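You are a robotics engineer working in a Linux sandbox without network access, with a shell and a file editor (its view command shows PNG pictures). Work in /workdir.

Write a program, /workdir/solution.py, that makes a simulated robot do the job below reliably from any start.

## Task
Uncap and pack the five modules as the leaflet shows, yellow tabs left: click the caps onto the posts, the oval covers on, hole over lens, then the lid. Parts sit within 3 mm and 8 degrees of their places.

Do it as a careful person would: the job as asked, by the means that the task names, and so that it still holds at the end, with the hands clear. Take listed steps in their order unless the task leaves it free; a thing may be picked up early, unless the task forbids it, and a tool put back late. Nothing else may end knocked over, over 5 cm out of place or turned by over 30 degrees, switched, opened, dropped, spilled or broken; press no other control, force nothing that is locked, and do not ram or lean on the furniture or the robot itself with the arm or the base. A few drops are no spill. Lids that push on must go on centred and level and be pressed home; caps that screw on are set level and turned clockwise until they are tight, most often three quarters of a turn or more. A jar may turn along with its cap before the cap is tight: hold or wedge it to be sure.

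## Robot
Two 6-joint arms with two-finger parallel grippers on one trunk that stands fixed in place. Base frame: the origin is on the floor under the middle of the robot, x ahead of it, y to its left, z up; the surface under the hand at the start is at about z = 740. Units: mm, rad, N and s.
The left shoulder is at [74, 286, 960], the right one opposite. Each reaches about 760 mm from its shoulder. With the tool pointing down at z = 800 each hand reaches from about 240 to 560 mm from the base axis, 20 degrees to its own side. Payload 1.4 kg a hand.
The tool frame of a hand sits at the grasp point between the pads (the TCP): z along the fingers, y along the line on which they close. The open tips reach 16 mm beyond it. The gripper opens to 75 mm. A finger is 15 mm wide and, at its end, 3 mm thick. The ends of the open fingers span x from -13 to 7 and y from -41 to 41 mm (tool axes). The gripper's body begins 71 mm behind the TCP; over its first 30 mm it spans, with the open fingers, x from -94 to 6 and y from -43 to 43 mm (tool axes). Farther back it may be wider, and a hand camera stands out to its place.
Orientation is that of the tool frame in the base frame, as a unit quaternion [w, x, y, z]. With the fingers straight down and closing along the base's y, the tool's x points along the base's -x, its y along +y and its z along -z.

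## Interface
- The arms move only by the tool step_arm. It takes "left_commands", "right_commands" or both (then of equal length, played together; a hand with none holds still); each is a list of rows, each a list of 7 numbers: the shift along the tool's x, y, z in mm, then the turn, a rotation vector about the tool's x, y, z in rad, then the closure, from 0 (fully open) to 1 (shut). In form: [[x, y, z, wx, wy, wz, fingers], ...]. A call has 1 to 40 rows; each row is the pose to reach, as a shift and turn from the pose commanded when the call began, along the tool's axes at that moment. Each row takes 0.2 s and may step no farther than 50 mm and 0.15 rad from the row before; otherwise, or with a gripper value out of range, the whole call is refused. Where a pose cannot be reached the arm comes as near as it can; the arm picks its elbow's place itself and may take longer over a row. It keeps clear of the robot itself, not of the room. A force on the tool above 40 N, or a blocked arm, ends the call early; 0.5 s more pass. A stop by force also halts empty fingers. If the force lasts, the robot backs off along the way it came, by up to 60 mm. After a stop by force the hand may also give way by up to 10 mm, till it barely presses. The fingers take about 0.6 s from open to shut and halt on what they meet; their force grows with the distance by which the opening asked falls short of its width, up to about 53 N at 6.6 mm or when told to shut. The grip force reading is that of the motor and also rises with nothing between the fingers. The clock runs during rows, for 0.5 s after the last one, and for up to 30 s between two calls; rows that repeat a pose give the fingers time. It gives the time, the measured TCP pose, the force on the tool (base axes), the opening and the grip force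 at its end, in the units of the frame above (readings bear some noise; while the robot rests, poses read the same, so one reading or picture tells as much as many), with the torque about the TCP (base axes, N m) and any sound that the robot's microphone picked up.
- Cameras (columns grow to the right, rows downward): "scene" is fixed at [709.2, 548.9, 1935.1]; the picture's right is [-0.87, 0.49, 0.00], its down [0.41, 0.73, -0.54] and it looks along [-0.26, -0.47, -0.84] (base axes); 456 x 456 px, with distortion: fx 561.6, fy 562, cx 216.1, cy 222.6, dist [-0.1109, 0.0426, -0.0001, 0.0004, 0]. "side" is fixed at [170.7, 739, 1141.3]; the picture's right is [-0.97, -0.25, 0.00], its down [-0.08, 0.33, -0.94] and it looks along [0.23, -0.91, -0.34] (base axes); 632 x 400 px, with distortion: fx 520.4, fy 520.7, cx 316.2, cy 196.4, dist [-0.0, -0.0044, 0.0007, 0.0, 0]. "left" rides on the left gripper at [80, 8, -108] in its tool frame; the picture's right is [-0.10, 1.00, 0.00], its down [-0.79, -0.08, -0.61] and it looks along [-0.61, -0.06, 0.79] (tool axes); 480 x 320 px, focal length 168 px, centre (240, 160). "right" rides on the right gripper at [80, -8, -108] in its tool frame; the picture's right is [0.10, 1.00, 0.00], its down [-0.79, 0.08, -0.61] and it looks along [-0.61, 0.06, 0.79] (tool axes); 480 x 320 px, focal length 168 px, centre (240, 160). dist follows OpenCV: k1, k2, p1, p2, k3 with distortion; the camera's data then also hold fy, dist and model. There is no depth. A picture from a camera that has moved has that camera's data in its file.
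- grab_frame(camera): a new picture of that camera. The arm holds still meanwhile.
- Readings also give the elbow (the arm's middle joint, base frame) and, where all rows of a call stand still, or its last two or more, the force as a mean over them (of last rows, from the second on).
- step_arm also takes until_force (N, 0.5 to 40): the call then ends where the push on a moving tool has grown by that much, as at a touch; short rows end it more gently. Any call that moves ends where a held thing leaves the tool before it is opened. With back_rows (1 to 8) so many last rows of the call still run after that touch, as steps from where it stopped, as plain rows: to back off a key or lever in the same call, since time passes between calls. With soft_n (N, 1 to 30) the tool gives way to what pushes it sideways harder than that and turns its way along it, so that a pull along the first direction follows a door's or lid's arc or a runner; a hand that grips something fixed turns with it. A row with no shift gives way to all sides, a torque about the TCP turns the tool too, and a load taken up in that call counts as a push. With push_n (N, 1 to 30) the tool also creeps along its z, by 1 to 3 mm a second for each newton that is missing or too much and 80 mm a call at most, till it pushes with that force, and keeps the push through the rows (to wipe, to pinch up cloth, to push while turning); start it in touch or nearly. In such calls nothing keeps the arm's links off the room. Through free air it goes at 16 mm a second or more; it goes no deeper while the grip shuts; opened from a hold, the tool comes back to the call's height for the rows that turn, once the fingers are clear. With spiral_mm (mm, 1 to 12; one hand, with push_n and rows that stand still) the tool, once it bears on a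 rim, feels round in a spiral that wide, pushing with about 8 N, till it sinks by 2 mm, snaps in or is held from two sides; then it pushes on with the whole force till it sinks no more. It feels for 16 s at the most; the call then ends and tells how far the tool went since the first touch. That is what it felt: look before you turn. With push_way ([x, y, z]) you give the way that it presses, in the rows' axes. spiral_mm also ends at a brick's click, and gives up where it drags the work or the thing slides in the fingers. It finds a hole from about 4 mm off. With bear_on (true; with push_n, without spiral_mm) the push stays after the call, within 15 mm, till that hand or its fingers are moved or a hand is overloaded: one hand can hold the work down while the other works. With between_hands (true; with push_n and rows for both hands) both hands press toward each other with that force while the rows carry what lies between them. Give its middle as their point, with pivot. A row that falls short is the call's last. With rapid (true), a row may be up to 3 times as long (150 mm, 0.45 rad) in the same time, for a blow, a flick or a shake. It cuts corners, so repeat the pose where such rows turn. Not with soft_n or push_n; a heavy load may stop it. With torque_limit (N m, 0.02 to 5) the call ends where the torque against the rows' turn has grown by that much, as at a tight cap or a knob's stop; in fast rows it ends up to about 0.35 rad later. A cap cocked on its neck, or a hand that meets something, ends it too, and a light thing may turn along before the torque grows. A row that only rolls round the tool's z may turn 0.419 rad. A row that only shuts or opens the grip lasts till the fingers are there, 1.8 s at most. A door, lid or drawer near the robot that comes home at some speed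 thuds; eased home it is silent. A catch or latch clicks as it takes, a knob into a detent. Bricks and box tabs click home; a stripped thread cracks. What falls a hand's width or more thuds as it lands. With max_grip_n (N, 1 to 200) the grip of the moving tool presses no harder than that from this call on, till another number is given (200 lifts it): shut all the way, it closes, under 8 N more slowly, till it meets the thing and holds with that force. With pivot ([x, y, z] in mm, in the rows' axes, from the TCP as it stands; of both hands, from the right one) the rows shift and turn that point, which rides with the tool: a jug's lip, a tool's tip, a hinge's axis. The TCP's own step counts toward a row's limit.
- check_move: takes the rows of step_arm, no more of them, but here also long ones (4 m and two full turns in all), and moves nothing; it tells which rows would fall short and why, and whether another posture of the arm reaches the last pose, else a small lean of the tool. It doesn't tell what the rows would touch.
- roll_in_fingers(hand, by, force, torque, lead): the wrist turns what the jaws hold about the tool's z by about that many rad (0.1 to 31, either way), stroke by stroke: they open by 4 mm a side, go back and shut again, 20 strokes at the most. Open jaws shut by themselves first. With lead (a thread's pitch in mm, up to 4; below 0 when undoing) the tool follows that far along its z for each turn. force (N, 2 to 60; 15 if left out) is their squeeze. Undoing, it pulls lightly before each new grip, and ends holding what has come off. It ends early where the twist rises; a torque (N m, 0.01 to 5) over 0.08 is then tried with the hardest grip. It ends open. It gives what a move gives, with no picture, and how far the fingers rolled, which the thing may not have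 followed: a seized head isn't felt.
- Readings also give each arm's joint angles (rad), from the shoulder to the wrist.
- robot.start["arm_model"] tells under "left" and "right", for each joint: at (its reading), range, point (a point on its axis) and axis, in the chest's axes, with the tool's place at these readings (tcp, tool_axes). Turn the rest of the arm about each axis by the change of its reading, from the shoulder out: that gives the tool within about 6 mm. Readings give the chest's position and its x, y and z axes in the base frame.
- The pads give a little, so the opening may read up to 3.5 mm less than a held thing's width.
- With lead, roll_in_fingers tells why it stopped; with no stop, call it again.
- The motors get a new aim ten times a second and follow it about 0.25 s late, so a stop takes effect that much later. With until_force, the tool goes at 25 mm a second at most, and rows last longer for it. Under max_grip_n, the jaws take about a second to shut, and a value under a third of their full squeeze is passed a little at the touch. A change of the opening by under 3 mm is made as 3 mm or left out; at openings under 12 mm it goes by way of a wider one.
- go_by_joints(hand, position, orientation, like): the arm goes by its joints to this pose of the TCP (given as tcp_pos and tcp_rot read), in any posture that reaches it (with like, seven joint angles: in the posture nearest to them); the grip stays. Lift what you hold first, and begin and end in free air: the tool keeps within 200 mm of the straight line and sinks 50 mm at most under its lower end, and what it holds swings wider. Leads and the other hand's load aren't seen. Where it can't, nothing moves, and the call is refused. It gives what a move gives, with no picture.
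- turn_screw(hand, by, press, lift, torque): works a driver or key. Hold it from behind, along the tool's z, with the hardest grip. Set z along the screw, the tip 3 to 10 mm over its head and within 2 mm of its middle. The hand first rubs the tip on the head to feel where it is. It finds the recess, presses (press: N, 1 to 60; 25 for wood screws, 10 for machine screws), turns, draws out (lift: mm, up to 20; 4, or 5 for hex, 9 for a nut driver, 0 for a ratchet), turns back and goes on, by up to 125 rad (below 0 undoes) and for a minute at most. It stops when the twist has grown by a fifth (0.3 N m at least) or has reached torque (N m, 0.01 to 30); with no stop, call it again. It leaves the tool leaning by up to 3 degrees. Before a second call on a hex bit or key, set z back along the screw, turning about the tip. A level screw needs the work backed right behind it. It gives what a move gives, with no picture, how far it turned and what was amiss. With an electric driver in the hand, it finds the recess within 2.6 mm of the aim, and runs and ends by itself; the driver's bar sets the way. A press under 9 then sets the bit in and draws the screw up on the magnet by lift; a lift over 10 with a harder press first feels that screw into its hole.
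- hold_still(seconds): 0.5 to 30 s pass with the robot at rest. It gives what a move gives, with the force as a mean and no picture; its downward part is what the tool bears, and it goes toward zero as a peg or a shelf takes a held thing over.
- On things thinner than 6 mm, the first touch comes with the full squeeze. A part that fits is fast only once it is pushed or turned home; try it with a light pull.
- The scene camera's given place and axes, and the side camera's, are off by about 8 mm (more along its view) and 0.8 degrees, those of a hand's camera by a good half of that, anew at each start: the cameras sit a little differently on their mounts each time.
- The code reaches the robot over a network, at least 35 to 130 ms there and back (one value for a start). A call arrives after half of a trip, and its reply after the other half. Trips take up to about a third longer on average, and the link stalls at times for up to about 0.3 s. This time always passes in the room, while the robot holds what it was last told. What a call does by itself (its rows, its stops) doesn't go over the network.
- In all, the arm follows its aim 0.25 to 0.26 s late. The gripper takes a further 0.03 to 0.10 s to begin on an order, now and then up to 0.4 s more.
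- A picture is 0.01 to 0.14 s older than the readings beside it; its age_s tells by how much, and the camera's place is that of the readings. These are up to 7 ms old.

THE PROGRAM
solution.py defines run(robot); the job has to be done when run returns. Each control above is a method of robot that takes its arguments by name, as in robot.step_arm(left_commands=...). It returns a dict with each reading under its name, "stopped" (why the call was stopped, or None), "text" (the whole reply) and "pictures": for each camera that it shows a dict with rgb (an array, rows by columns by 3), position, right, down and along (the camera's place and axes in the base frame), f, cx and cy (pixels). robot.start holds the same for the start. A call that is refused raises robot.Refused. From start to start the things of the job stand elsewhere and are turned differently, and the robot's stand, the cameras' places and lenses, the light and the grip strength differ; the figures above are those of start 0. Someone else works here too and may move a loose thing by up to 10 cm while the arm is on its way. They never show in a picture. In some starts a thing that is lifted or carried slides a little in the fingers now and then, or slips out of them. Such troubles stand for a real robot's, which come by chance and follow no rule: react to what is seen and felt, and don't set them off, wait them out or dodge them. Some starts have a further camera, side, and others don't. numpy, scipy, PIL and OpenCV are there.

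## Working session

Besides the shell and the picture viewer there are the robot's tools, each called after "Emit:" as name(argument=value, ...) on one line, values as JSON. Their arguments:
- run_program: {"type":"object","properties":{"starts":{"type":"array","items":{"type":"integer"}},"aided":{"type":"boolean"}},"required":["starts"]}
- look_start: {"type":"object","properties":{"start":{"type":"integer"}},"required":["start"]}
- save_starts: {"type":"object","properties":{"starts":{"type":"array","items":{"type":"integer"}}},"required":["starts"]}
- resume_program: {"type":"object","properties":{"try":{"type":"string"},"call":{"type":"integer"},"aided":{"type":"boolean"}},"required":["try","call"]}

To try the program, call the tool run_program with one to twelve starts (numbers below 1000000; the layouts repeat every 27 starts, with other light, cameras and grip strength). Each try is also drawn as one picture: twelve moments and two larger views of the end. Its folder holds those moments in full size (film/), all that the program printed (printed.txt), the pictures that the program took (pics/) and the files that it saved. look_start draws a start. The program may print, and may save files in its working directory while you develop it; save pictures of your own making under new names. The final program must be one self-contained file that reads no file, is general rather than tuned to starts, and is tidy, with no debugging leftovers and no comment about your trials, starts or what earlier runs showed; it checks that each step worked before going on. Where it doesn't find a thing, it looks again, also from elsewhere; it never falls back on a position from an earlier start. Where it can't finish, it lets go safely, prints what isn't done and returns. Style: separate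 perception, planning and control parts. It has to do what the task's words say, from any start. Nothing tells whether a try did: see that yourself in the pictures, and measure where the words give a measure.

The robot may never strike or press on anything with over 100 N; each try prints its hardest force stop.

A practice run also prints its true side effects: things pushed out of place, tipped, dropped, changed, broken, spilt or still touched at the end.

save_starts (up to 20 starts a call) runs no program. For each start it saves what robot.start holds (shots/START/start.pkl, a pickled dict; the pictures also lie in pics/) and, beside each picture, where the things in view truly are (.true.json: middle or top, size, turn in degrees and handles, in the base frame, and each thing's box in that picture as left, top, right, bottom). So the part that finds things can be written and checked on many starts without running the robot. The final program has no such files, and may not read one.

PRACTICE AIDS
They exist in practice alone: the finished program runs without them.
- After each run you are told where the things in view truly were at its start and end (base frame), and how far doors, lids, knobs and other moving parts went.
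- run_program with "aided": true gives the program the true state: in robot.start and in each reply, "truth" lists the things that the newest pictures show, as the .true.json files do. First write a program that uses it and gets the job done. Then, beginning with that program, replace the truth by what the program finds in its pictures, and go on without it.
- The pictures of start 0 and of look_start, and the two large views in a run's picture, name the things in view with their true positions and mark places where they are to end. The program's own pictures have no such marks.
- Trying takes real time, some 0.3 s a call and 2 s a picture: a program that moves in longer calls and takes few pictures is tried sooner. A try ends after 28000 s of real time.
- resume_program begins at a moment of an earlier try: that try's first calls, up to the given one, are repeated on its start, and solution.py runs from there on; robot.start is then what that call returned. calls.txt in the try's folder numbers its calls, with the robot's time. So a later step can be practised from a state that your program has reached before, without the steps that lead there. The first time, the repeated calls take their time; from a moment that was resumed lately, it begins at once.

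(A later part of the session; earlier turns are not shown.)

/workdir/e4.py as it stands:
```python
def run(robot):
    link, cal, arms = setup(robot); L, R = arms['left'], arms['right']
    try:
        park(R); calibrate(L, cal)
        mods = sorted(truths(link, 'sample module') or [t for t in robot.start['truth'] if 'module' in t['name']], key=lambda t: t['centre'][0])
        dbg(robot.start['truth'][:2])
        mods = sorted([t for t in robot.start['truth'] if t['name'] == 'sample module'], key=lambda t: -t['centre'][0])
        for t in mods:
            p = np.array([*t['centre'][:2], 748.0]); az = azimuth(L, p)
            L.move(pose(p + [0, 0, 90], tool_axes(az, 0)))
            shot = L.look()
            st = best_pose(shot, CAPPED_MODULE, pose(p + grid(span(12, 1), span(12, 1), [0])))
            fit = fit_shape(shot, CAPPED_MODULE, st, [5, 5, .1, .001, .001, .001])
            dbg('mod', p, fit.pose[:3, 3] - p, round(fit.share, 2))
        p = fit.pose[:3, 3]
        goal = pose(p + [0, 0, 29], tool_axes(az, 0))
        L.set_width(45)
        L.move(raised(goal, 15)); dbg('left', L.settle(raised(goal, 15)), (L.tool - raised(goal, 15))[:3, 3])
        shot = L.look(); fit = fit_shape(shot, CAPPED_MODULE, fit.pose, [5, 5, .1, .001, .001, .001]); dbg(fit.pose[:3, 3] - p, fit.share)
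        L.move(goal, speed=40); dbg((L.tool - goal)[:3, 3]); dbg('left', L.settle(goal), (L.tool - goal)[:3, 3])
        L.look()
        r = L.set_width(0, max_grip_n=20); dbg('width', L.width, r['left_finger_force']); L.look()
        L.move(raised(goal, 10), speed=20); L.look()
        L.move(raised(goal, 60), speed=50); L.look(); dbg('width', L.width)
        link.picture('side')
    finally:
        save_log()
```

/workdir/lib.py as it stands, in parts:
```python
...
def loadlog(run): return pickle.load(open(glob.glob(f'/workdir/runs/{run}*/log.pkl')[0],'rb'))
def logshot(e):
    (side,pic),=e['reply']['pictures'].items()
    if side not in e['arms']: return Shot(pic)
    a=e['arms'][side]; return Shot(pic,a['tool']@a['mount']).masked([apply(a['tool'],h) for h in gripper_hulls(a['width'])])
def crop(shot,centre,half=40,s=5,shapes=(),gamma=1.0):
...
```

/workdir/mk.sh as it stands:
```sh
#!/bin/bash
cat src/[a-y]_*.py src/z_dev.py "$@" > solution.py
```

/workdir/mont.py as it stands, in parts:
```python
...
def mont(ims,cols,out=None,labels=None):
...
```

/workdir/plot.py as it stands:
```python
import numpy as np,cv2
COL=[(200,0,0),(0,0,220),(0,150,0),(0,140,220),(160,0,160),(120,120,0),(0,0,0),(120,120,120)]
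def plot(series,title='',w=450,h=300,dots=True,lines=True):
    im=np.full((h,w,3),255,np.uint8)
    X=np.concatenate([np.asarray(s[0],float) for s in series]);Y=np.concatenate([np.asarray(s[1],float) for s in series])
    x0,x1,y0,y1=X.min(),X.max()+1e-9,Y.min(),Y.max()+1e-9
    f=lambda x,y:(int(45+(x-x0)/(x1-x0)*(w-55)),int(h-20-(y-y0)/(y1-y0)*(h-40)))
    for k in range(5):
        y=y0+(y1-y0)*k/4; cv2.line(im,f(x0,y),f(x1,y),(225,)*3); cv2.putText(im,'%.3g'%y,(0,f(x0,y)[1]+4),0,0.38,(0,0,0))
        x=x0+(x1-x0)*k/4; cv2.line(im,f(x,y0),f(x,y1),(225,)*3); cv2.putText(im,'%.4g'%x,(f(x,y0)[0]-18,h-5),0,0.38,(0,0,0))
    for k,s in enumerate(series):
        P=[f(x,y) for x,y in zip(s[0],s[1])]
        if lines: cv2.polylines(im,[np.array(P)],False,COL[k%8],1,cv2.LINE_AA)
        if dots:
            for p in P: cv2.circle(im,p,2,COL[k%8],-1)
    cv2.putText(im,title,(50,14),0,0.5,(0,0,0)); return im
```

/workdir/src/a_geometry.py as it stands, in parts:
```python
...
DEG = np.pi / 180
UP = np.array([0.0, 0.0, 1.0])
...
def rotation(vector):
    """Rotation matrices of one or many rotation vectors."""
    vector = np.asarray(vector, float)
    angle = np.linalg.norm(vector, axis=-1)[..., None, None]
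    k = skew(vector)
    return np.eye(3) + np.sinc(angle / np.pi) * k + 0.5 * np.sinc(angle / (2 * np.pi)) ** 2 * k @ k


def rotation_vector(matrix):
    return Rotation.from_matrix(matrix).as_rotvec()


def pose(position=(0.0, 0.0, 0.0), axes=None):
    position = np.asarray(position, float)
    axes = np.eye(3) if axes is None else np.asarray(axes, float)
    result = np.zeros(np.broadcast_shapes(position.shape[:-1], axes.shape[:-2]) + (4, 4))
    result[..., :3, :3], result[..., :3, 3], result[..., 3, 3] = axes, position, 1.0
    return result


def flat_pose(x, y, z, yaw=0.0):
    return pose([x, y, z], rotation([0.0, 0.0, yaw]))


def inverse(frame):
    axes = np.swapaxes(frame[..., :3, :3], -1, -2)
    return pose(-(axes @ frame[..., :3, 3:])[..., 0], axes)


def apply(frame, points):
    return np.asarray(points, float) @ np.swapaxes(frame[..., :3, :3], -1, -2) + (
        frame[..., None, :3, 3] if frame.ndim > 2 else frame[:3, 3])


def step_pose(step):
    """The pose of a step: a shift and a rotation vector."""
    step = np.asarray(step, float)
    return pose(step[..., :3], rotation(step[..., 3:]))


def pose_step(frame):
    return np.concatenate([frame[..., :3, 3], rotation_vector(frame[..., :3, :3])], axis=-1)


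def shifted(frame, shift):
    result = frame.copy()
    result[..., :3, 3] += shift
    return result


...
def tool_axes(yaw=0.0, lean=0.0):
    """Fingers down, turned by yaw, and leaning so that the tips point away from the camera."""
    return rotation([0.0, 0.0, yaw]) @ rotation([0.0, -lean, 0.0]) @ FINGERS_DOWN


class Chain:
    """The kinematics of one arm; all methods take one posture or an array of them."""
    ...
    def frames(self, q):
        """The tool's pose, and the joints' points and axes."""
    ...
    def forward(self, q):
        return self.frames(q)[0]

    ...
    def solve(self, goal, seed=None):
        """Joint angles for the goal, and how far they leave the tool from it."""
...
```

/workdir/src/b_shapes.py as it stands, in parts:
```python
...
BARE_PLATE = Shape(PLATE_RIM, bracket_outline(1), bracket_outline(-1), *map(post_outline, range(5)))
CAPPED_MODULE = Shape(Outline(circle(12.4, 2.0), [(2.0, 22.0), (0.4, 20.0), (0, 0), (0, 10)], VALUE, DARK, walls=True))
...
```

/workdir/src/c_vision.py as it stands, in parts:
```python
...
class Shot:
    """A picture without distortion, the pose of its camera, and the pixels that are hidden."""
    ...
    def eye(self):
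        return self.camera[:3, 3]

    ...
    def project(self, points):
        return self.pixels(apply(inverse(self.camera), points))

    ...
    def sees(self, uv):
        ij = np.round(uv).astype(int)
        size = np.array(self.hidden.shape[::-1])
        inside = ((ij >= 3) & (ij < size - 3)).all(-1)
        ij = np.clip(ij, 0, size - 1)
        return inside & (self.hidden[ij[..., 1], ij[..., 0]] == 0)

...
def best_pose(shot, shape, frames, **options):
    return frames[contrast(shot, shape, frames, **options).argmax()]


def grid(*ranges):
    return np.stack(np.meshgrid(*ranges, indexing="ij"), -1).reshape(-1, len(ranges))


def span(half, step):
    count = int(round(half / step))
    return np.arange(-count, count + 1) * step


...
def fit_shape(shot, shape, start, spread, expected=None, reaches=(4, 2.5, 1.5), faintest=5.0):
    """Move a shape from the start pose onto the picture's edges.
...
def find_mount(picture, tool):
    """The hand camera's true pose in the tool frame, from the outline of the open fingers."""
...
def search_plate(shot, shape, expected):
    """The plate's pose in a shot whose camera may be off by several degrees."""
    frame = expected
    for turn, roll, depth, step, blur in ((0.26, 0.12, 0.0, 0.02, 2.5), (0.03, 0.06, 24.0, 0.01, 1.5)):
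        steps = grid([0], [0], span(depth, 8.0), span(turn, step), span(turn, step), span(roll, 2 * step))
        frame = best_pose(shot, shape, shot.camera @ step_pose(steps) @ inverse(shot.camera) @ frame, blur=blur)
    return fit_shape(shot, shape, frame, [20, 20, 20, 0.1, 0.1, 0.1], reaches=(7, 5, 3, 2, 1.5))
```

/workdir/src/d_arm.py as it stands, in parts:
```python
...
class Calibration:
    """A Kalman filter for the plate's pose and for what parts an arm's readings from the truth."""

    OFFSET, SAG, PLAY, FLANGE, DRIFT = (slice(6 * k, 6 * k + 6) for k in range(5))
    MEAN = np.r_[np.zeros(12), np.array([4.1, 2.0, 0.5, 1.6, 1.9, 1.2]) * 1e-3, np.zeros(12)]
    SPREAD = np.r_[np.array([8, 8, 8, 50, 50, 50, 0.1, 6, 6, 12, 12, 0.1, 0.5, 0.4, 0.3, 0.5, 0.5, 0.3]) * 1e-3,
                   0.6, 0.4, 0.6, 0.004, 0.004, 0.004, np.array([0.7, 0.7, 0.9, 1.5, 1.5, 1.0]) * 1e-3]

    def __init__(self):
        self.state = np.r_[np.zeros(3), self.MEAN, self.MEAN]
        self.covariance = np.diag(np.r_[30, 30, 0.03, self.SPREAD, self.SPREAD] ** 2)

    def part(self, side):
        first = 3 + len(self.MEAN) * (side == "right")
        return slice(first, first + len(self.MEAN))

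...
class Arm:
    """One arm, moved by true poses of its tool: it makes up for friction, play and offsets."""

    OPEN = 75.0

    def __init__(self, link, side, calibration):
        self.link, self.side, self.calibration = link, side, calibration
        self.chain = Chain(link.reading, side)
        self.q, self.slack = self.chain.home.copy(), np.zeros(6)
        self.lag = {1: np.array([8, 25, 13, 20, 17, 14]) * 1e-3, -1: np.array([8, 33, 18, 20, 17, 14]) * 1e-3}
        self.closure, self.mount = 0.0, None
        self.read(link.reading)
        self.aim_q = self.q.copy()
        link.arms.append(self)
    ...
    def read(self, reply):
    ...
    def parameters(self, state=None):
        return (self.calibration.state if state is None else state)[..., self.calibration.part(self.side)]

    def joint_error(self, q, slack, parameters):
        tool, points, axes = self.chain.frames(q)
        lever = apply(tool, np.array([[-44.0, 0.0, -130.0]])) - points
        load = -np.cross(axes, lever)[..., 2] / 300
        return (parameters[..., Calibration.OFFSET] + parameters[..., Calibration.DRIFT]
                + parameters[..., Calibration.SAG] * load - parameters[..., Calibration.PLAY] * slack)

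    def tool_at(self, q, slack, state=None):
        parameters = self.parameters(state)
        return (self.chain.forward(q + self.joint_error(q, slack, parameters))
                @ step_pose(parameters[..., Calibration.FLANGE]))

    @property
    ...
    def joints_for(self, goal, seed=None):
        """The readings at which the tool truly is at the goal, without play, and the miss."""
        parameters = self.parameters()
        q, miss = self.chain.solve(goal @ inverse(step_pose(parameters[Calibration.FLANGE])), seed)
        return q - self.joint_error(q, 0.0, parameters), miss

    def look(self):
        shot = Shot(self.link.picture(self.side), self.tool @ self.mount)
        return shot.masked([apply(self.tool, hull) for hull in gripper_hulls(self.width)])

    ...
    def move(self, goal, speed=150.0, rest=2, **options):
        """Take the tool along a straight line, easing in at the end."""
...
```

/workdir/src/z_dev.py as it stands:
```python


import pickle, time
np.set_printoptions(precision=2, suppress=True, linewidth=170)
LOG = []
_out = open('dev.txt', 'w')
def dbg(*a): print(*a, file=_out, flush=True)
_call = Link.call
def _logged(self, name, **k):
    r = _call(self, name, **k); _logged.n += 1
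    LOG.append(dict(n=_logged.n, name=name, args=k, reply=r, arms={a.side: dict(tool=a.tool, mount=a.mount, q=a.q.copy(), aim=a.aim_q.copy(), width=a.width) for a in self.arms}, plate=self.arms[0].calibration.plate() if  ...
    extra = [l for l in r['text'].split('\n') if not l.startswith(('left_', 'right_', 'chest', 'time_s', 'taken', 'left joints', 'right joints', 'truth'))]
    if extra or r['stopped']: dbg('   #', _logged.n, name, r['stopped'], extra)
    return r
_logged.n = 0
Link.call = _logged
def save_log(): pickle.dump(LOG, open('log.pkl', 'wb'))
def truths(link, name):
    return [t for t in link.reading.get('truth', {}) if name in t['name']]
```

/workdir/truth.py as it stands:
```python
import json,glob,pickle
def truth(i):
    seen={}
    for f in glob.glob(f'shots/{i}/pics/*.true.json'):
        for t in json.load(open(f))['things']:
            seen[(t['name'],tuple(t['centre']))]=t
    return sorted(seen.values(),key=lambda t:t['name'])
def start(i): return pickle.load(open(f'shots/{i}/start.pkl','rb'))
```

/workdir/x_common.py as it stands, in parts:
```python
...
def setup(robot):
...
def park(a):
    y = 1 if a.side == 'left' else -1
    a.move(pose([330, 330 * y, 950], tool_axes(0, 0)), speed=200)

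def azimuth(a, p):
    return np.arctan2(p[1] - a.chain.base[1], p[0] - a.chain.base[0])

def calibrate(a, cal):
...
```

```bash
cd /workdir; cat k1.py | head -70; python3 - <<'E'
from lib import *
L=loadlog('008'); P=[e for e in L if e['name']=='grab_frame']
ch=Chain(start(0),'left')
TP=shifted(P[-2]['plate'],[19.8,0.8,0])
for e in P[:9]+[P[10]]:
    sh=logshot(e); fit=search_plate(sh,BARE_PLATE,e['plate']); a=e['arms']['left']
    T=TP@inverse(fit.pose)@a['tool']; Rd=ch.forward(a['q'])
    q,_=ch.solve(T,a['q'])
    print(e['n'],a['q'],'pos',(T-Rd)[:3,3],'rot(tool)',rotation_vector(Rd[:3,:3].T@T[:3,:3])/DEG,'dq',((q-a['q'])*1e3).round())
E
```

```text
from devlib import *
from scipy.optimize import least_squares
from ba import *
from plot import *; from mont import *
d,V=pickle.load(open('plate2.pkl','rb')); g,M,NOM=pickle.load(open('grip.pkl','rb'))
def grav(K,q):
    # torque proxies: horizontal lever of hand and of the forearm about each joint
    p,R,J=K.fk(q,True); com=p+R@[-44,0,-130]; Jc=J[:3]+np.cross(J[3:].T,com-p).T
    return -Jc[2]/300
ims=[]
for run in('007_start17','007_start24'):
  L=pickle.load(open(f'runs/{run}/log.pkl','rb')); S=L[0][1]
  for h in('left','right'):
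    K=Kin(S,h); W=[v for v in V if v['run']==run and v['h']==h]
    pm,Rm=NOM[h]; prev=None
    for v in W:
        Rt=v['R0']@Rm.T; v['qq']=K.ik(v['p0']-Rt@pm,Rt,v['q']); v['qc']=K.ik(v['cmd'][2],v['cmd'][3],v['q']); v['gr']=grav(K,v['qq'])
        v['dir']=np.clip((v['qc']-v['qq'])/0.008,-1,1)
    W=[v for v in W if v['inl']>130]
    print(run,h,len(W),'raw err pos',np.mean([v['p']+[*v['c'],740]-v['p0'] for v in W],0),np.std([v['p']-v['p0'] for v in W],0),'rot',np.degrees(np.mean([log(v['R']@v['R0'].T) for v in W],0)),np.degrees(np.std([log(v['R']@v['R0'].T) for v in W],0)))
    def res(x):
        out=[]
        for v in W:
            dq=x[:6]+x[16:22]*v['gr']+x[22:28]*v['dir']
            p,R=K.fk(v['qq']+dq); Rc=R@rv(x[9:12])@Rm; pc=p+R@(pm+x[6:9])
            Rp=rv([0,0,x[15]]); pt=Rp@v['p']+[*v['c'],740]+x[12:15]; Rt=Rp@v['R']
            a=np.array([0,0,135.]); out.append(np.r_[(pt+Rt@a)-(pc+Rc@a),np.degrees(log(Rt@Rc.T))])
        return np.array(out)
    for name,pg,pb in(('offsets',1e-6,1e-6),('+backlash',.05,.02)):
        pri=np.r_[np.full(6,.05),6,6,6,.01,.01,.01,10,10,.5,.005,np.full(6,pg),np.full(6,pb)]
        x,sd=gn(lambda x:(res(x*pri)/[.3,.3,.3,.15,.15,.15]).ravel(),28,5); x=x*pri; E=res(x)
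        print('  ',name,'mad',1.48*np.median(abs(E),0),'off',(1e3*x[:6]).round(),'mount',x[6:9].round(1),(1e3*x[9:12]).round(),'pl',x[12:15].round(1),'gr',(1e3*x[16:22]).round(),'bl',(1e3*x[22:]).round(1))
    ims.append(plot([(np.arange(len(E)),E[:,j]) for j in range(3)],run+h,700,250))
    print('   fingers',M[2*int(run[9:])+(h=='right')][:3])
mont(ims,2,'v/a.png')
3 [ 0.86  0.99  0.63  1.26  1.57 -0.  ] pos [  7.83  23.9  -10.01] rot(tool) [-1.77  6.63 -0.12] dq [ -32.  273. -352.  355.   26.  -28.]
5 [0.79 0.74 1.26 0.59 1.52 0.55] pos [  5.99  17.25 -21.1 ] rot(tool) [-4.58  4.9   0.11] dq [ -25.   92. -116.  140.   13.  -29.]
7 [ 0.95  0.72  1.3   0.58  1.58 -0.55] pos [ 11.23  21.59 -20.03] rot(tool) [2.37 6.35 0.05] dq [-37.  81. -95. 129.   7. -32.]
9 [0.86 0.67 1.5  0.26 1.55 0.01] pos [  9.24  17.73 -24.26] rot(tool) [-1.33  6.76  0.19] dq [ -30.   85. -101.  134.    6.  -30.]
11 [0.87 1.03 0.81 1.01 1.53 0.  ] pos [  8.95  23.21 -10.89] rot(tool) [-1.71  6.35 -0.36] dq [ -32.  131. -216.  197.   24.  -28.]
13 [0.8  0.96 0.95 0.86 1.52 0.81] pos [  5.06  19.27 -18.12] rot(tool) [-5.7   3.46  0.14] dq [ -24.  114. -167.  168.   19.  -30.]
16 [ 0.94  0.96  0.94  0.87  1.57 -0.81] pos [  9.5   23.24 -16.87] rot(tool) [ 3.89  5.43 -0.12] dq [ -34.  100. -140.  154.   12.  -30.]
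18 [ 0.86  1.06  0.76  0.86  1.55 -0.  ] pos [  5.98  21.65 -15.96] rot(tool) [-1.48  6.44  0.26] dq [ -26.  134. -221.  200.   18.  -30.]
20 [ 0.37  0.76  1.31  0.96  1.55 -0.  ] pos [ 0.34  8.11 -6.33] rot(tool) [-1.44  5.89 -0.13] dq [  -8.  108. -154.  150.   25.   -7.]
24 [0.33 0.48 1.77 0.77 1.54 0.01] pos [ 0.54 10.16 -5.54] rot(tool) [-1.66  6.17 -0.35] dq [ -14.   95. -112.  126.   28.   -9.]
```

```bash
cd /workdir; python3 - <<'E'
from lib import *
d,V=pickle.load(open('plate2.pkl','rb'))
print(len(V),V[0].keys()); 
L=pickle.load(open('runs/007_start17/log.pkl','rb')); print(len(L),[type(x) for x in L[5]],L[5][0],L[5][1].keys() if hasattr(L[5][1],'keys') else 0)
print({k:(v if np.size(v)<10 else np.shape(v)) for k,v in V[0].items() if k not in('cmd','obs','C','img')})
E
```

```text
320 dict_keys(['run', 'h', 'p', 'R', 'p0', 'R0', 'mask', 'rgb', 'q', 'mr', 'cmd', 'truth', 'c', 'inl'])
330 [<class 'tuple'>, <class 'dict'>] ('move', 'left', array([380.78,  62.02, 866.78]), array([[-0.97,  0.  ,  0.24],
       [-0.  ,  1.  , -0.02],
       [-0.24, -0.02, -0.97]]), {}) dict_keys(['stopped', 'text', 'time_s', 'left_tcp_pos', 'left_tcp_rot', 'left_force', 'left_mean force', 'left_wrist_torque', 'left_gripper_width', 'left_finger_force', 'left_joint angles', 'left_elbow', 'right_tcp_pos', 'right_tcp_rot', 'right_force', 'right_mean force', 'right_wrist_torque', 'right_gripper_width', 'right_finger_force', 'right_joint angles', 'right_elbow', "left joints allow a turn about the tool's z of", 'chest position', 'chest axes', 'truth', 'pictures'])
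{'run': '007_start17', 'h': 'left', 'p': array([-150.5 ,   39.3 ,  206.68]), 'R': array([[ 0.11,  0.64,  0.76],
       [ 0.99, -0.08, -0.08],
       [ 0.01,  0.76, -0.65]]), 'p0': array([274.6,  69.2, 947.8]), 'R0': array([[ 0.09,  0.64,  0.76],
       [ 1.  , -0.07, -0.06],
       [ 0.01,  0.76, -0.65]]), 'mask': (320, 480), 'rgb': (320, 480, 3), 'q': array([0.63, 0.52, 1.64, 0.81, 1.69, 0.63]), 'mr': {'stopped': None, 'text': "time_s: 7.5\nleft_tcp_pos: [374.7, 61.3, 858.3]\nleft_tcp_rot: [0.103, -0.004, 0.995, -0.004]\nleft_force: [3.8, -3.2, -0.5]\nleft_mean force: [3.67, -3.41, -0.21]\nleft_wrist_torque: [0.03, 0.09, 0.01]\nleft_gripper_width: 75.1\nleft_finger_force: 0.1\nleft_joint angles: [0.632, 0.522, 0.0, 1.637, 0.812, 1.686, 0.63]\nleft_elbow: [181.9, 210.1, 1188.9]\nright_tcp_pos: [277.7, -401.4, 949.4]\nright_tcp_rot: [-0.016, 0.008, 1.0, -0.003]\nright_force: [4.1, -2.0, 1.7]\nright_mean force: [3.4, -1.03, 1.35]\nright_wrist_torque: [-0.01, 0.08, -0.05]\nright_gripper_width: 75.1\nright_finger_force: 0.0\nright_joint angles: [-0.363, 0.068, 0.0, 1.883, 1.218, 1.587, -0.347]\nright_elbow: [96.1, -313.0, 1223.1]\nleft joints allow a turn about the tool's z of: [2.793, -1.396]\nchest position: [-0.1, -0.1, 960.0]\nchest axes: [[1.0, 0.0, 0.0], [0.0, 1.0, 0.0], [0.0, 0.0, 1.0]]", 'time_s': 7.5, 'left_tcp_pos': [374.7, 61.3, 858.3], 'left_tcp_rot': [0.103, -0.004, 0.995, -0.004], 'left_force': [3.8, -3.2, -0.5], 'left_mean force': [3.67, -3.41, -0.21], 'left_wrist_torque': [0.03, 0.09, 0.01], 'left_gripper_width': 75.1, 'left_finger_force': 0.1, 'left_joint angles': [0.632, 0.522, 0.0, 1.637, 0.812, 1.686, 0.63], 'left_elbow': [181.9, 210.1, 1188.9], 'right_tcp_pos': [277.7, -401.4, 949.4], 'right_tcp_rot': [-0.016, 0.008, 1.0, -0.003], 'right_force': [4.1, -2.0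, 1.7], 'right_mean force': [3.4, -1.03, 1.35], 'right_wrist_torque': [-0.01, 0.08, -0.05], 'right_gripper_width': 75.1, 'right_finger_force': 0.0, 'right_joint angles': [-0.363, 0.068, 0.0, 1.883, 1.218, 1.587, -0.347], 'right_elbow': [96.1, -313.0, 1223.1], "left joints allow a turn about the tool's z of": [2.793, -1.396], 'chest position': [-0.1, -0.1, 960.0], 'chest axes': [[1.0, 0.0, 0.0], [0.0, 1.0, 0.0], [0.0, 0.0, 1.0]], 'pictures': {}}, 'truth': (16,), 'c': (412, 26), 'inl': np.float64(203.0)}
```

```bash
cd /workdir; cat > k2.py <<'E'
from lib import *
d,V=pickle.load(open('plate2.pkl','rb'))
out=[]
for run,i in(('007_start17',17),('007_start24',24)):
    S=start(i); mods=[np.array([*t['centre'][:2],748.]) for t in truth(i) if t['name']=='sample module']
    W=[v for v in V if v['run']==run and v['inl']>150]
    A=[];B=[]
    for v in W:
        if v['h']!='left': continue
        pic=dict(rgb=v['rgb'],f=168,cx=240,cy=160); sh=Shot(pic,pose(v['p']+[*v['c'],740],v['R'])); sh.hidden=(v['mask']>0).astype(np.uint8) if v['mask'].mean()<.5 else (v['mask']==0).astype(np.uint8)
        for m in mods:
            if not sh.sees(sh.project(m+[0,0,10])) or np.linalg.norm(sh.eye-m)>330: continue
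            st=best_pose(sh,CAPPED_MODULE,pose(m+grid(span(24,1.5),span(24,1.5),[0])))
            f=fit_shape(sh,CAPPED_MODULE,st,[5,5,.1,.001,.001,.001])
            if f.share>.75 and f.matched>25: A.append(m[:2]); B.append(f.pose[:2,3]-v['c'])
    A=np.array(A);B=np.array(B)
    Bm=[];Am=[]
    for m in mods:
        k=(A==m[:2]).all(1)
        if k.sum()>2: Am.append(m[:2]); Bm.append(np.median(B[k],0)); print(m,k.sum(),np.median(B[k],0)+W[0]['c']-m[:2],1.48*np.median(abs(B[k]-np.median(B[k],0)),0))
    a=np.array(Am)@[1,1j]; b=np.array(Bm)@[1,1j]; z=((a-a.mean())*np.conj(b-b.mean())).sum()/(abs(b-b.mean())**2).sum(); print('scale',abs(z),'yaw',np.angle(z)/DEG,'plate',a.mean()-z/abs(z)*b.mean())
    o=a.mean()-z/abs(z)*b.mean(); TP=flat_pose(o.real,o.imag,740,np.angle(z))
    for h in('left','right'):
        ch=Chain(S,h); m,_=find_mount(S['pictures'][h],ch.tool)
        w,x,y,zz=S[h+'_tcp_rot']; m,_=find_mount(S['pictures'][h],pose(S[h+'_tcp_pos'],Rotation.from_quat([x,y,zz,w]).as_matrix()))
        E=[]
        for v in W:
            if v['h']!=h: continue
            w,x,y,zz=v['mr'][h+'_tcp_rot']; Rd=pose(v['mr'][h+'_tcp_pos'],Rotation.from_quat([x,y,zz,w]).as_matrix())
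            T=TP@pose(v['p'],v['R'])@inverse(m); q=ch.solve(Rd,v['q'])[0]; qc=ch.solve(pose(v['cmd'][2],v['cmd'][3]),q)[0]
            out.append(dict(i=i,h=h,q=q,qc=qc,T=T,Rd=Rd,inl=v['inl']))
            E.append(np.r_[(T-Rd)[:3,3],rotation_vector(T[:3,:3]@Rd[:3,:3].T)/DEG])
        print(run,h,np.mean(E,0),np.std(E,0))
pickle.dump(out,open('k2.pkl','wb'))
E
python3 k2.py
```

```text
Traceback (most recent call last):
  File "/workdir/k2.py", line 21, in <module>
    a=np.array(Am)@[1,1j]; b=np.array(Bm)@[1,1j]; z=((a-a.mean())*np.conj(b-b.mean())).sum()/(abs(b-b.mean())**2).sum(); print('scale',abs(z),'yaw',np.angle(z)/DEG,'plate',a.mean()-z/abs(z)*b.mean())
      ~~~~~~~~~~~~^~~~~~~
ValueError: matmul: Input operand 1 has a mismatch in its core dimension 0, with gufunc signature (n?,k),(k,m?)->(n?,m?) (size 2 is different from 0)
```

```bash
cd /workdir; python3 - <<'E'
from lib import *
d,V=pickle.load(open('plate2.pkl','rb'))
ims=[]
for run,i in(('007_start17',17),('007_start24',24)):
  mods=[np.array([*t['centre'][:2],748.]) for t in truth(i) if t['name']=='sample module']; print(mods)
  W=[v for v in V if v['run']==run and v['inl']>150 and v['h']=='left']
  for v in W[0:60:20]:
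    pic=dict(rgb=v['rgb'],f=168,cx=240,cy=160); sh=Shot(pic,pose(v['p']+[*v['c'],740],v['R'])); print(v['mask'].mean(),v['mask'].dtype)
    ims.append(crop(sh,[240,160],(239,159),1,[(BARE_PLATE,pose([*v['c'],740]))]+[(CAPPED_MODULE,pose(m)) for m in mods]))
mont(ims,3,'v/a.png')
E
```

```text
[array([426., 366., 748.]), array([390., 267., 748.]), array([350., 334., 748.]), array([309., 401., 748.]), array([273., 301., 748.])]
0.16104817708333333 bool
0.16104817708333333 bool
0.16104817708333333 bool
[array([412., 304., 748.]), array([379., 205., 748.]), array([338., 271., 748.]), array([295., 338., 748.]), array([261., 236., 748.])]
0.17882161458333334 bool
0.17882161458333334 bool
0.17882161458333334 bool
```

View /workdir/v/a.png

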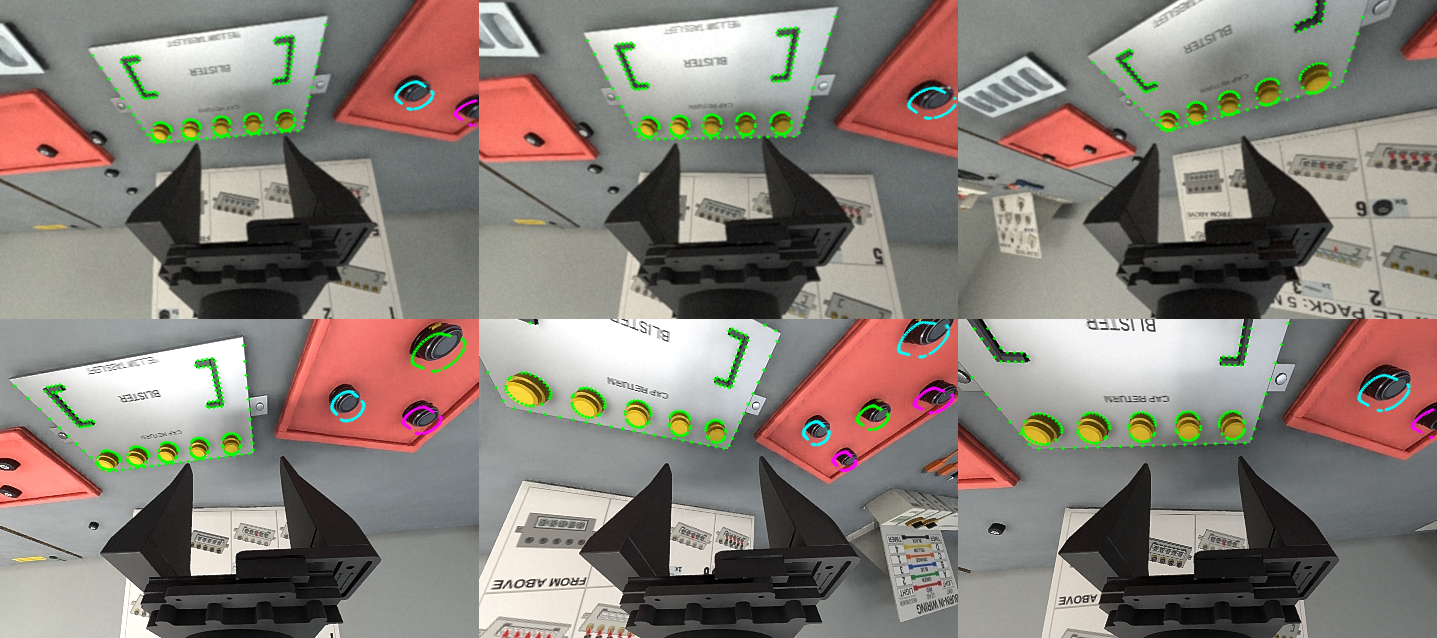

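```bash
cd /workdir; sed -i 's/if f.share>.75 and f.matched>25/if f.share>.45 and f.matched>15/; s/np.linalg.norm(sh.eye-m)>330/np.linalg.norm(sh.eye-m)>400/' k2.py; python3 k2.py
```

```text
[390. 267. 748.] 25 [-8.66 -6.39] [0.3  0.41]
[350. 334. 748.] 15 [-8.5  -7.07] [0.37 0.55]
[273. 301. 748.] 13 [-8.29 -6.55] [0.21 0.36]
scale 1.0047775147093903 yaw 0.02326297655124452 plate (420.5915501948621+32.70245205515437j)
007_start17 left [ 0.39  3.09 -2.43 -0.14 -0.44 -0.85] [1.18 1.03 0.76 0.3  0.2  0.19]
007_start17 right [ 2.21 -4.82 -3.44 -0.83  2.27 -2.3 ] [1.32 1.38 1.31 0.33 0.3  0.19]
[412. 304. 748.] 19 [-9.13 -7.07] [0.48 1.21]
[379. 205. 748.] 34 [-8.99 -7.32] [0.4  0.67]
[338. 271. 748.] 16 [-8.43 -7.36] [0.52 0.7 ]
[295. 338. 748.] 4 [-8.06 -9.08] [0.24 0.72]
[261. 236. 748.] 4 [-7.76 -8.21] [0.14 1.01]
scale 1.0085167829516382 yaw -0.32111930210176626 plate (418.8645728869839-16.657854995245884j)
007_start24 left [ 1.34  8.47 -5.39  2.34  0.77 -2.92] [1.78 1.14 1.15 0.43 0.41 0.21]
007_start24 right [  6.08 -12.18  -5.19  -6.21   1.45   2.07] [4.12 3.78 5.22 0.88 0.98 0.45]
```

```bash
cd /workdir; cat > k3.py <<'E'
from lib import *
from scipy.optimize import least_squares
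D=pickle.load(open('k2.pkl','rb'))
L=loadlog('008'); P=[e for e in L if e['name']=='grab_frame']
TP=shifted(P[-2]['plate'],[19.8,0.8,0])
for e in P[:9]+[P[10],P[12]]:
    sh=logshot(e); fit=search_plate(sh,BARE_PLATE,e['plate']); a=e['arms']['left']
    D.append(dict(i=0,h='left',q=a['q'],qc=a['aim'],T=TP@inverse(fit.pose)@a['tool']))
def fk(ch,q,link):  # link: (7,6) small errors before joint j (6 = flange), in home-pose base axes
    turns=rotation((q-ch.home)[...,None]*ch.axes); links=pose(ch.points-(turns@ch.points[...,None])[...,0],turns)
    M=np.eye(4)
    for j in range(6):
        _,pts,_=None,None,None
        M=M@pose(ch.points[j])@pose(axes=ch.F[j])@step_pose(link[j])@pose(axes=ch.F[j].T)@pose(-ch.points[j])@links[:,j]
    return M@ch.tool@step_pose(link[6])
for key in [(17,'left'),(17,'right'),(24,'left'),(24,'right'),(0,'left')]:
    W=[d for d in D if (d['i'],d['h'])==key]; ch=Chain(start(key[0]),key[1])
    ch.F=[np.eye(3)]
    for j in range(1,6):
        y=ch.axes[1]; dirv={2:ch.points[2]-ch.points[1],3:ch.points[3]-ch.points[2]}.get(j,-UP if j>1 else UP); z=dirv-y*(dirv@y); z/=np.linalg.norm(z); ch.F.append(np.c_[np.cross(y,z),y,z])
    q=np.array([d['q'] for d in W]); T=np.array([d['T'] for d in W]); dr=np.clip((np.array([d['qc'] for d in W])-q)/.008,-1,1)
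    tool,pts,axes=ch.frames(q); load=-np.cross(axes,apply(tool,np.array([[-44.,0,-130]]))-pts)[...,2]/300
    print(key,len(W),'qstd',q.std(0))
    for name,lp,gp in (('none',{},0),('base',{0:20},0),('upper',{2:20},0),('fore',{3:20},0),('l4',{4:20},0),('l5',{5:20},0),('gain',{},.04)):
        LP=np.zeros((7,6))+1e-9; LP[6]=[.6,.4,.6,.004,.004,.004]; LP[0,:3]=.7; 
        for k,v in lp.items(): LP[k,:3]=v
        pri=np.r_[np.full(6,.06),np.full(6,.01),np.full(6,.003),np.full(6,gp+1e-9),LP.ravel()]
        act=np.flatnonzero(pri>1e-7)
        def un(y): x=np.zeros(len(pri)); x[act]=y*pri[act]; return x
        def res(y):
            x=un(y); return pose_step(inverse(T)@fk(ch,q+x[:6]+x[6:12]*load-x[12:18]*dr+x[18:24]*(q-q.mean(0)),x[24:].reshape(7,6)))/[.4,.4,.4,.0025,.0025,.0025]
        r=least_squares(lambda y:np.r_[res(y).ravel(),y],np.zeros(len(act)),loss='soft_l1'); x=un(r.x); Lk=x[24:].reshape(7,6)
        print('  %-6s cost %.0f'%(name,r.cost),'off',(x[:6]*1e3).round(),'sag',(x[6:12]*1e3).round(),[Lk[k,:3].round(1).tolist() for k in lp],(x[18:24]*1e3).round() if gp else '')
E
python3 k3.py
```

```text
(17, 'left') 68 qstd [0.07 0.18 0.3  0.23 0.15 0.5 ]
  none   cost 135 off [ -5. -16.   8. -11.  -2. -19.] sag [ 0. 11. -2. 32. 15.  0.] [] 
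  base   cost 128 off [ -4. -27.  12.  -4.  -3. -18.] sag [  0.  15. -10.  39.  11.   0.] [[-0.2, 1.6, -5.8]] 
  upper  cost 134 off [ -5.  -7.  -0. -13.  -3. -19.] sag [ 0. 12. -3. 35. 14.  0.] [[-2.8, -0.5, -0.9]] 
  fore   cost 134 off [ -5. -17.   1.  -4.  -2. -19.] sag [ 0. 12. -2. 32. 16.  0.] [[2.0, -0.9, 0.4]] 
  l4     cost 134 off [ -5. -17.   8. -12.  -2. -19.] sag [-0. 11. -1. 33. 14.  0.] [[-0.0, -0.7, 0.5]] 
  l5     cost 130 off [ -4. -17.  10. -10.  -3. -18.] sag [-0. 11. -5. 32.  8.  0.] [[0.4, 0.9, -2.3]] 
  gain   cost 124 off [ -6.  -8.   9. -10.  -3. -19.] sag [-0.  0.  7. 26. -0.  0.] [] [ 5.  7. -4. -5. -9.  1.]
(17, 'right') 68 qstd [0.07 0.14 0.26 0.19 0.13 0.57]
  none   cost 134 off [ -5.  21.  -9.  36. -15.  37.] sag [-0. -3.  1. 34.  7. -0.] [] 
  base   cost 120 off [ -3.   5.  -1.  43. -15.  39.] sag [-0.  2. -8. 39.  5. -0.] [[9.8, -0.8, -4.1]] 
  upper  cost 132 off [ -4.  11.   1.  37. -14.  38.] sag [-0. -7.  7. 34.  6. -0.] [[4.3, -1.7, 1.2]] 
  fore   cost 133 off [ -3.  22.   8.  18. -15.  38.] sag [-0. -4.  2. 37.  6. -0.] [[-4.5, -1.3, -0.2]] 
  l4     cost 129 off [ -4.   9. -11.  38. -15.  38.] sag [ 0. -0. 12. 34.  5. -0.] [[-2.5, -1.7, 1.6]] 
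  l5     cost 126 off [ -4.  16. -14.  37. -15.  38.] sag [ 0. -3. 13. 21.  3. -0.] [[-1.5, -1.4, -1.7]] 
  gain   cost 131 off [ -5.  23.  -6.  34. -15.  37.] sag [-0. -6.  3. 50.  0. -0.] [] [-2.  2. -1.  4. -6.  1.]
(24, 'left') 48 qstd [0.08 0.16 0.25 0.21 0.12 0.51]
  none   cost 129 off [  3.  -8.  -0.  26.  19. -51.] sag [ 0.  5.  6. 34.  5. -0.] [] 
  base   cost 111 off [  5. -34.   9.  39.  19. -49.] sag [ 0. 15. -8. 47.  5. -0.] [[7.5, 0.3, -10.1]] 
  upper  cost 128 off [  3.  -5.  -1.  23.  19. -52.] sag [ 0.  7.  3. 38.  6. -0.] [[-1.4, -0.9, -1.1]] 
  fore   cost 129 off [  2.  -8.  10.  16.  19. -52.] sag [-0.  5.  6. 32.  5. -0.] [[-2.5, -0.7, -0.2]] 
  l4     cost 126 off [  2. -26.   5.  25.  19. -52.] sag [-0. 11. 12. 50.  4. -0.] [[-1.2, -0.8, 4.5]] 
  l5     cost 128 off [  3. -12.  -1.  27.  19. -51.] sag [ 0.  6. 10. 33.  8. -0.] [[-1.2, 0.1, 1.5]] 
  gain   cost 124 off [  3.   1.  -5.  30.  19. -51.] sag [-0. -3. 14. 18.  0. -0.] [] [ -6.   4.  -4.  -6. -11.   0.]
(24, 'right') 58 qstd [0.07 0.12 0.22 0.18 0.16 0.39]
  none   cost 715 off [  0.  38. -43.  93.  59. -38.] sag [ 0. -4. 11. 27. -5.  0.] [] 
  base   cost 685 off [  0.  15. -31. 101.  58. -38.] sag [-0.  3.  1. 32. -3.  0.] [[13.9, 8.6, -5.0]] 
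  upper  cost 711 off [ -0.   3. -10.  92.  59. -38.] sag [-0.  2.  1. 31. -3.  0.] [[5.7, 2.0, -2.5]] 
  fore   cost 711 off [ -1.  48.   5.  37.  59. -39.] sag [  0. -10.  19.  13.  -3.   0.] [[-14.1, 2.4, -2.2]] 
  l4     cost 713 off [ -1.  42. -40.  93.  59. -39.] sag [ 0. -5.  4. 27. -3.  0.] [[1.4, 2.5, -0.3]] 
  l5     cost 714 off [  0.  40. -40.  93.  59. -38.] sag [ 0. -4.  4. 35. -4.  0.] [[1.0, 0.7, -0.2]] 
  gain   cost 695 off [  0.  42. -35.  88.  58. -37.] sag [-0. -3.  2. 21. -0.  0.] [] [-20. -13.  -9.  -2.   1.   2.]
(0, 'left') 11 qstd [0.25 0.25 0.44 0.25 0.02 0.42]
  none   cost 80 off [ -3.  14. -41. 116.  24.  -2.] sag [ 0.  0. 27.  7. -0.  0.] [] 
  base   cost 30 off [  1. -30. -22. 138.  25.   1.] sag [-0. 15.  7.  2.  0.  0.] [[23.8, -2.8, -16.6]] 
  upper  cost 66 off [ -7.   1.  -6. 101.  24.  -7.] sag [ 0.  4. 11.  7.  0.  0.] [[3.1, -4.3, -3.3]] 
  fore   cost 70 off [-14.  20.  16.  56.  23. -14.] sag [-0. -1. 25.  7.  0.  0.] [[-13.6, -6.8, 0.0]] 
  l4     cost 64 off [ -6.  19. -32. 104.  25.  -7.] sag [-0. -3. 27. 23.  0.  0.] [[2.9, -6.3, 4.7]] 
  l5     cost 64 off [ -6.  18. -29. 104.  25.  -7.] sag [ 0. -3. 25. 23.  0.  0.] [[2.9, -6.3, 4.6]] 
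  gain   cost 68 off [ -2.  15. -23.  92.  25.  -2.] sag [ 0.  7. 19. 27.  0.  0.] [] [-13. -18.  -5.  10. -18.   1.]
```

```bash
cd /workdir; python3 - <<'E'
s=open('k3.py').read()
s=s.replace("""(('none',{},0),('base',{0:20},0),('upper',{2:20},0),('fore',{3:20},0),('l4',{4:20},0),('l5',{5:20},0),('gain',{},.04))""","(('base',{0:30},0),)")
s=s.replace("np.full(6,.01),np.full(6,.003)","np.full(6,.02),np.full(6,.003)")
s+='''        for qq in (ch.home[None],np.array([[0,.3,1.6,1.24,1.57,0]]),np.array([[0,.6,1.6,.94,1.57,0]])):
            tool,pts,axes=ch.frames(qq); ld=-np.cross(axes,apply(tool,np.array([[-44.,0,-130]]))-pts)[...,2]/300
            print('    at',qq[0],(fk(ch,qq+x[:6]+x[6:12]*ld,Lk)-tool)[0,:3,3])
'''
open('k4.py','w').write(s)
E
python3 k4.py
```

```text
(17, 'left') 68 qstd [0.07 0.18 0.3  0.23 0.15 0.5 ]
  base   cost 124 off [ -5. -35.  18.  -1.  -3. -18.] sag [  0.  19. -18.  50.  35.   0.] [[0.1, 1.3, -6.9]] 
    at [0.45 0.14 1.5  1.48 1.55 0.45] [-0.94  3.27 -1.49]
    at [0.   0.3  1.6  1.24 1.57 0.  ] [-0.48  2.77 -1.65]
    at [0.   0.6  1.6  0.94 1.57 0.  ] [ 0.04  3.01 -2.17]
(17, 'right') 68 qstd [0.07 0.14 0.26 0.19 0.13 0.57]
  base   cost 117 off [ -3.  -1.   5.  45. -15.  39.] sag [ -0.   5. -14.  47.  17.  -0.] [[10.0, -0.7, -4.9]] 
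    at [0.73 0.2  1.52 1.41 1.58 0.71] [ 2.58 -3.55 -0.56]
    at [0.   0.3  1.6  1.24 1.57 0.  ] [ 1.69  2.77 -0.57]
    at [0.   0.6  1.6  0.94 1.57 0.  ] [ 1.36  2.63 -1.36]
(24, 'left') 48 qstd [0.08 0.16 0.25 0.21 0.12 0.51]
  base   cost 107 off [  5. -45.  19.  45.  19. -49.] sag [  0.  20. -21.  63.  23.  -0.] [[7.9, -0.0, -12.2]] 
    at [0.75 0.24 1.44 1.44 1.56 0.73] [ 0.21 11.65 -4.98]
    at [0.   0.3  1.6  1.24 1.57 0.  ] [-2.67  3.64 -3.95]
    at [0.   0.6  1.6  0.94 1.57 0.  ] [-1.07  3.36 -4.07]
(24, 'right') 58 qstd [0.07 0.12 0.22 0.18 0.16 0.39]
  base   cost 683 off [  1.  12. -28. 103.  58. -37.] sag [-0.  5. -4. 40. -8.  0.] [[14.1, 8.5, -5.6]] 
    at [0.34 0.32 1.55 1.26 1.55 0.33] [ 1.31 -7.92  0.3 ]
    at [0.   0.3  1.6  1.24 1.57 0.  ] [-2.51 -2.83  1.88]
    at [0.   0.6  1.6  0.94 1.57 0.  ] [-2.29 -2.78  0.1 ]
(0, 'left') 11 qstd [0.25 0.25 0.44 0.25 0.02 0.42]
  base   cost 29 off [  1. -30. -24. 138.  25.   1.] sag [ 0. 15.  9.  1.  0.  0.] [[23.6, -2.9, -16.7]] 
    at [0.79 0.32 1.43 1.37 1.59 0.77] [ 5.45 20.96 -4.22]
    at [0.   0.3  1.6  1.24 1.57 0.  ] [-4.81  0.87 -1.64]
    at [0.   0.6  1.6  0.94 1.57 0.  ] [-2.25  0.83 -1.89]
```

```bash
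cd /workdir; python3 - <<'E'
s=open('src/d_arm.py').read()
s=s.replace("""    OFFSET, SAG, PLAY, FLANGE, DRIFT = (slice(6 * k, 6 * k + 6) for k in range(5))
    MEAN = np.r_[np.zeros(12), np.array([4.1, 2.0, 0.5, 1.6, 1.9, 1.2]) * 1e-3, np.zeros(12)]
    SPREAD = np.r_[np.array([8, 8, 8, 50, 50, 50, 0.1, 6, 6, 12, 12, 0.1, 0.5, 0.4, 0.3, 0.5, 0.5, 0.3]) * 1e-3,
                   0.6, 0.4, 0.6, 0.004, 0.004, 0.004, np.array([0.7, 0.7, 0.9, 1.5, 1.5, 1.0]) * 1e-3]
""","""    OFFSET, SAG, PLAY, FLANGE, DRIFT, SHIFT = (slice(6 * k, 6 * k + 6) for k in range(6))
    MEAN = np.r_[np.array([0, -15, 0, 20, 0, 0, 0, 12, 0, 35, 15, 0, 4.1, 2.0, 0.5, 1.6, 1.9, 1.2]) * 1e-3, np.zeros(15)]
    SPREAD = np.r_[np.array([8, 20, 20, 70, 60, 60, 0.1, 8, 12, 20, 15, 0.1, 0.5, 0.4, 0.3, 0.5, 0.5, 0.3]) * 1e-3,
                   0.6, 0.4, 0.6, 0.004, 0.004, 0.004, np.array([0.7, 0.7, 0.9, 1.5, 1.5, 1.0]) * 1e-3, 4, 4, 3]
""")
s=s.replace("""        return (self.chain.forward(q + self.joint_error(q, slack, parameters))
                @ step_pose(parameters[..., Calibration.FLANGE]))
""","""        tool = self.chain.forward(q + self.joint_error(q, slack, parameters))
        return shifted(tool @ step_pose(parameters[..., Calibration.FLANGE]), self.base_shift(parameters))

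    def base_shift(self, parameters):
        \"\"\"Where the arm's foot has to be, given that the TCP reads nearly true in the middle posture.\"\"\"
        true = self.chain.forward(self.MIDDLE + self.joint_error(self.MIDDLE, 0.0, parameters))
        return parameters[..., Calibration.SHIFT] + self.chain.forward(self.MIDDLE)[:3, 3] - true[..., :3, 3]
""")
s=s.replace("""    OPEN = 75.0
""","""    OPEN = 75.0
    MIDDLE = np.array([0.0, 0.45, 1.6, 1.09, np.pi / 2, 0.0])
""")
s=s.replace("""        q, miss = self.chain.solve(goal @ inverse(step_pose(parameters[Calibration.FLANGE])), seed)
""","""        goal = shifted(goal @ inverse(step_pose(parameters[Calibration.FLANGE])), -self.base_shift(parameters))
        q, miss = self.chain.solve(goal, seed)
""")
open('src/d_arm.py','w').write(s)
E
cat > e5.py <<'E'
def run(robot):
    link, cal, arms = setup(robot); L, R = arms['left'], arms['right']
    try:
        park(R); calibrate(L, cal)
        mods = sorted([t for t in robot.start['truth'] if t['name'] == 'sample module'], key=lambda t: -t['centre'][0])
        for t in mods:
            p = np.array([*t['centre'][:2], 748.0]); az = azimuth(L, p)
            for h, yaw, lean in ((70, 0, 15), (30, 60, 10), (30, -60, 10), (35, 0, 40)):
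                g = pose(p + [0, 0, 30 + h], rotation([0, 0, az]) @ rotation([0, -lean * DEG, 0]) @ tool_axes(yaw * DEG, 0))
                if L.joints_for(g)[1] > 1: continue
                L.move(g, rest=3)
                shot = L.look()
                st = best_pose(shot, CAPPED_MODULE, pose(p + grid(span(20, 1), span(20, 1), [0])))
                fit = fit_shape(shot, CAPPED_MODULE, st, [5, 5, .1, .001, .001, .001])
                dbg('mod', p, fit.pose[:3, 3] - p, round(fit.share, 2))
        park(L); calibrate(R, cal); park(R)
    finally:
        save_log()
E
./mk.sh x_common.py e5.py
```

```text
(no output)
```

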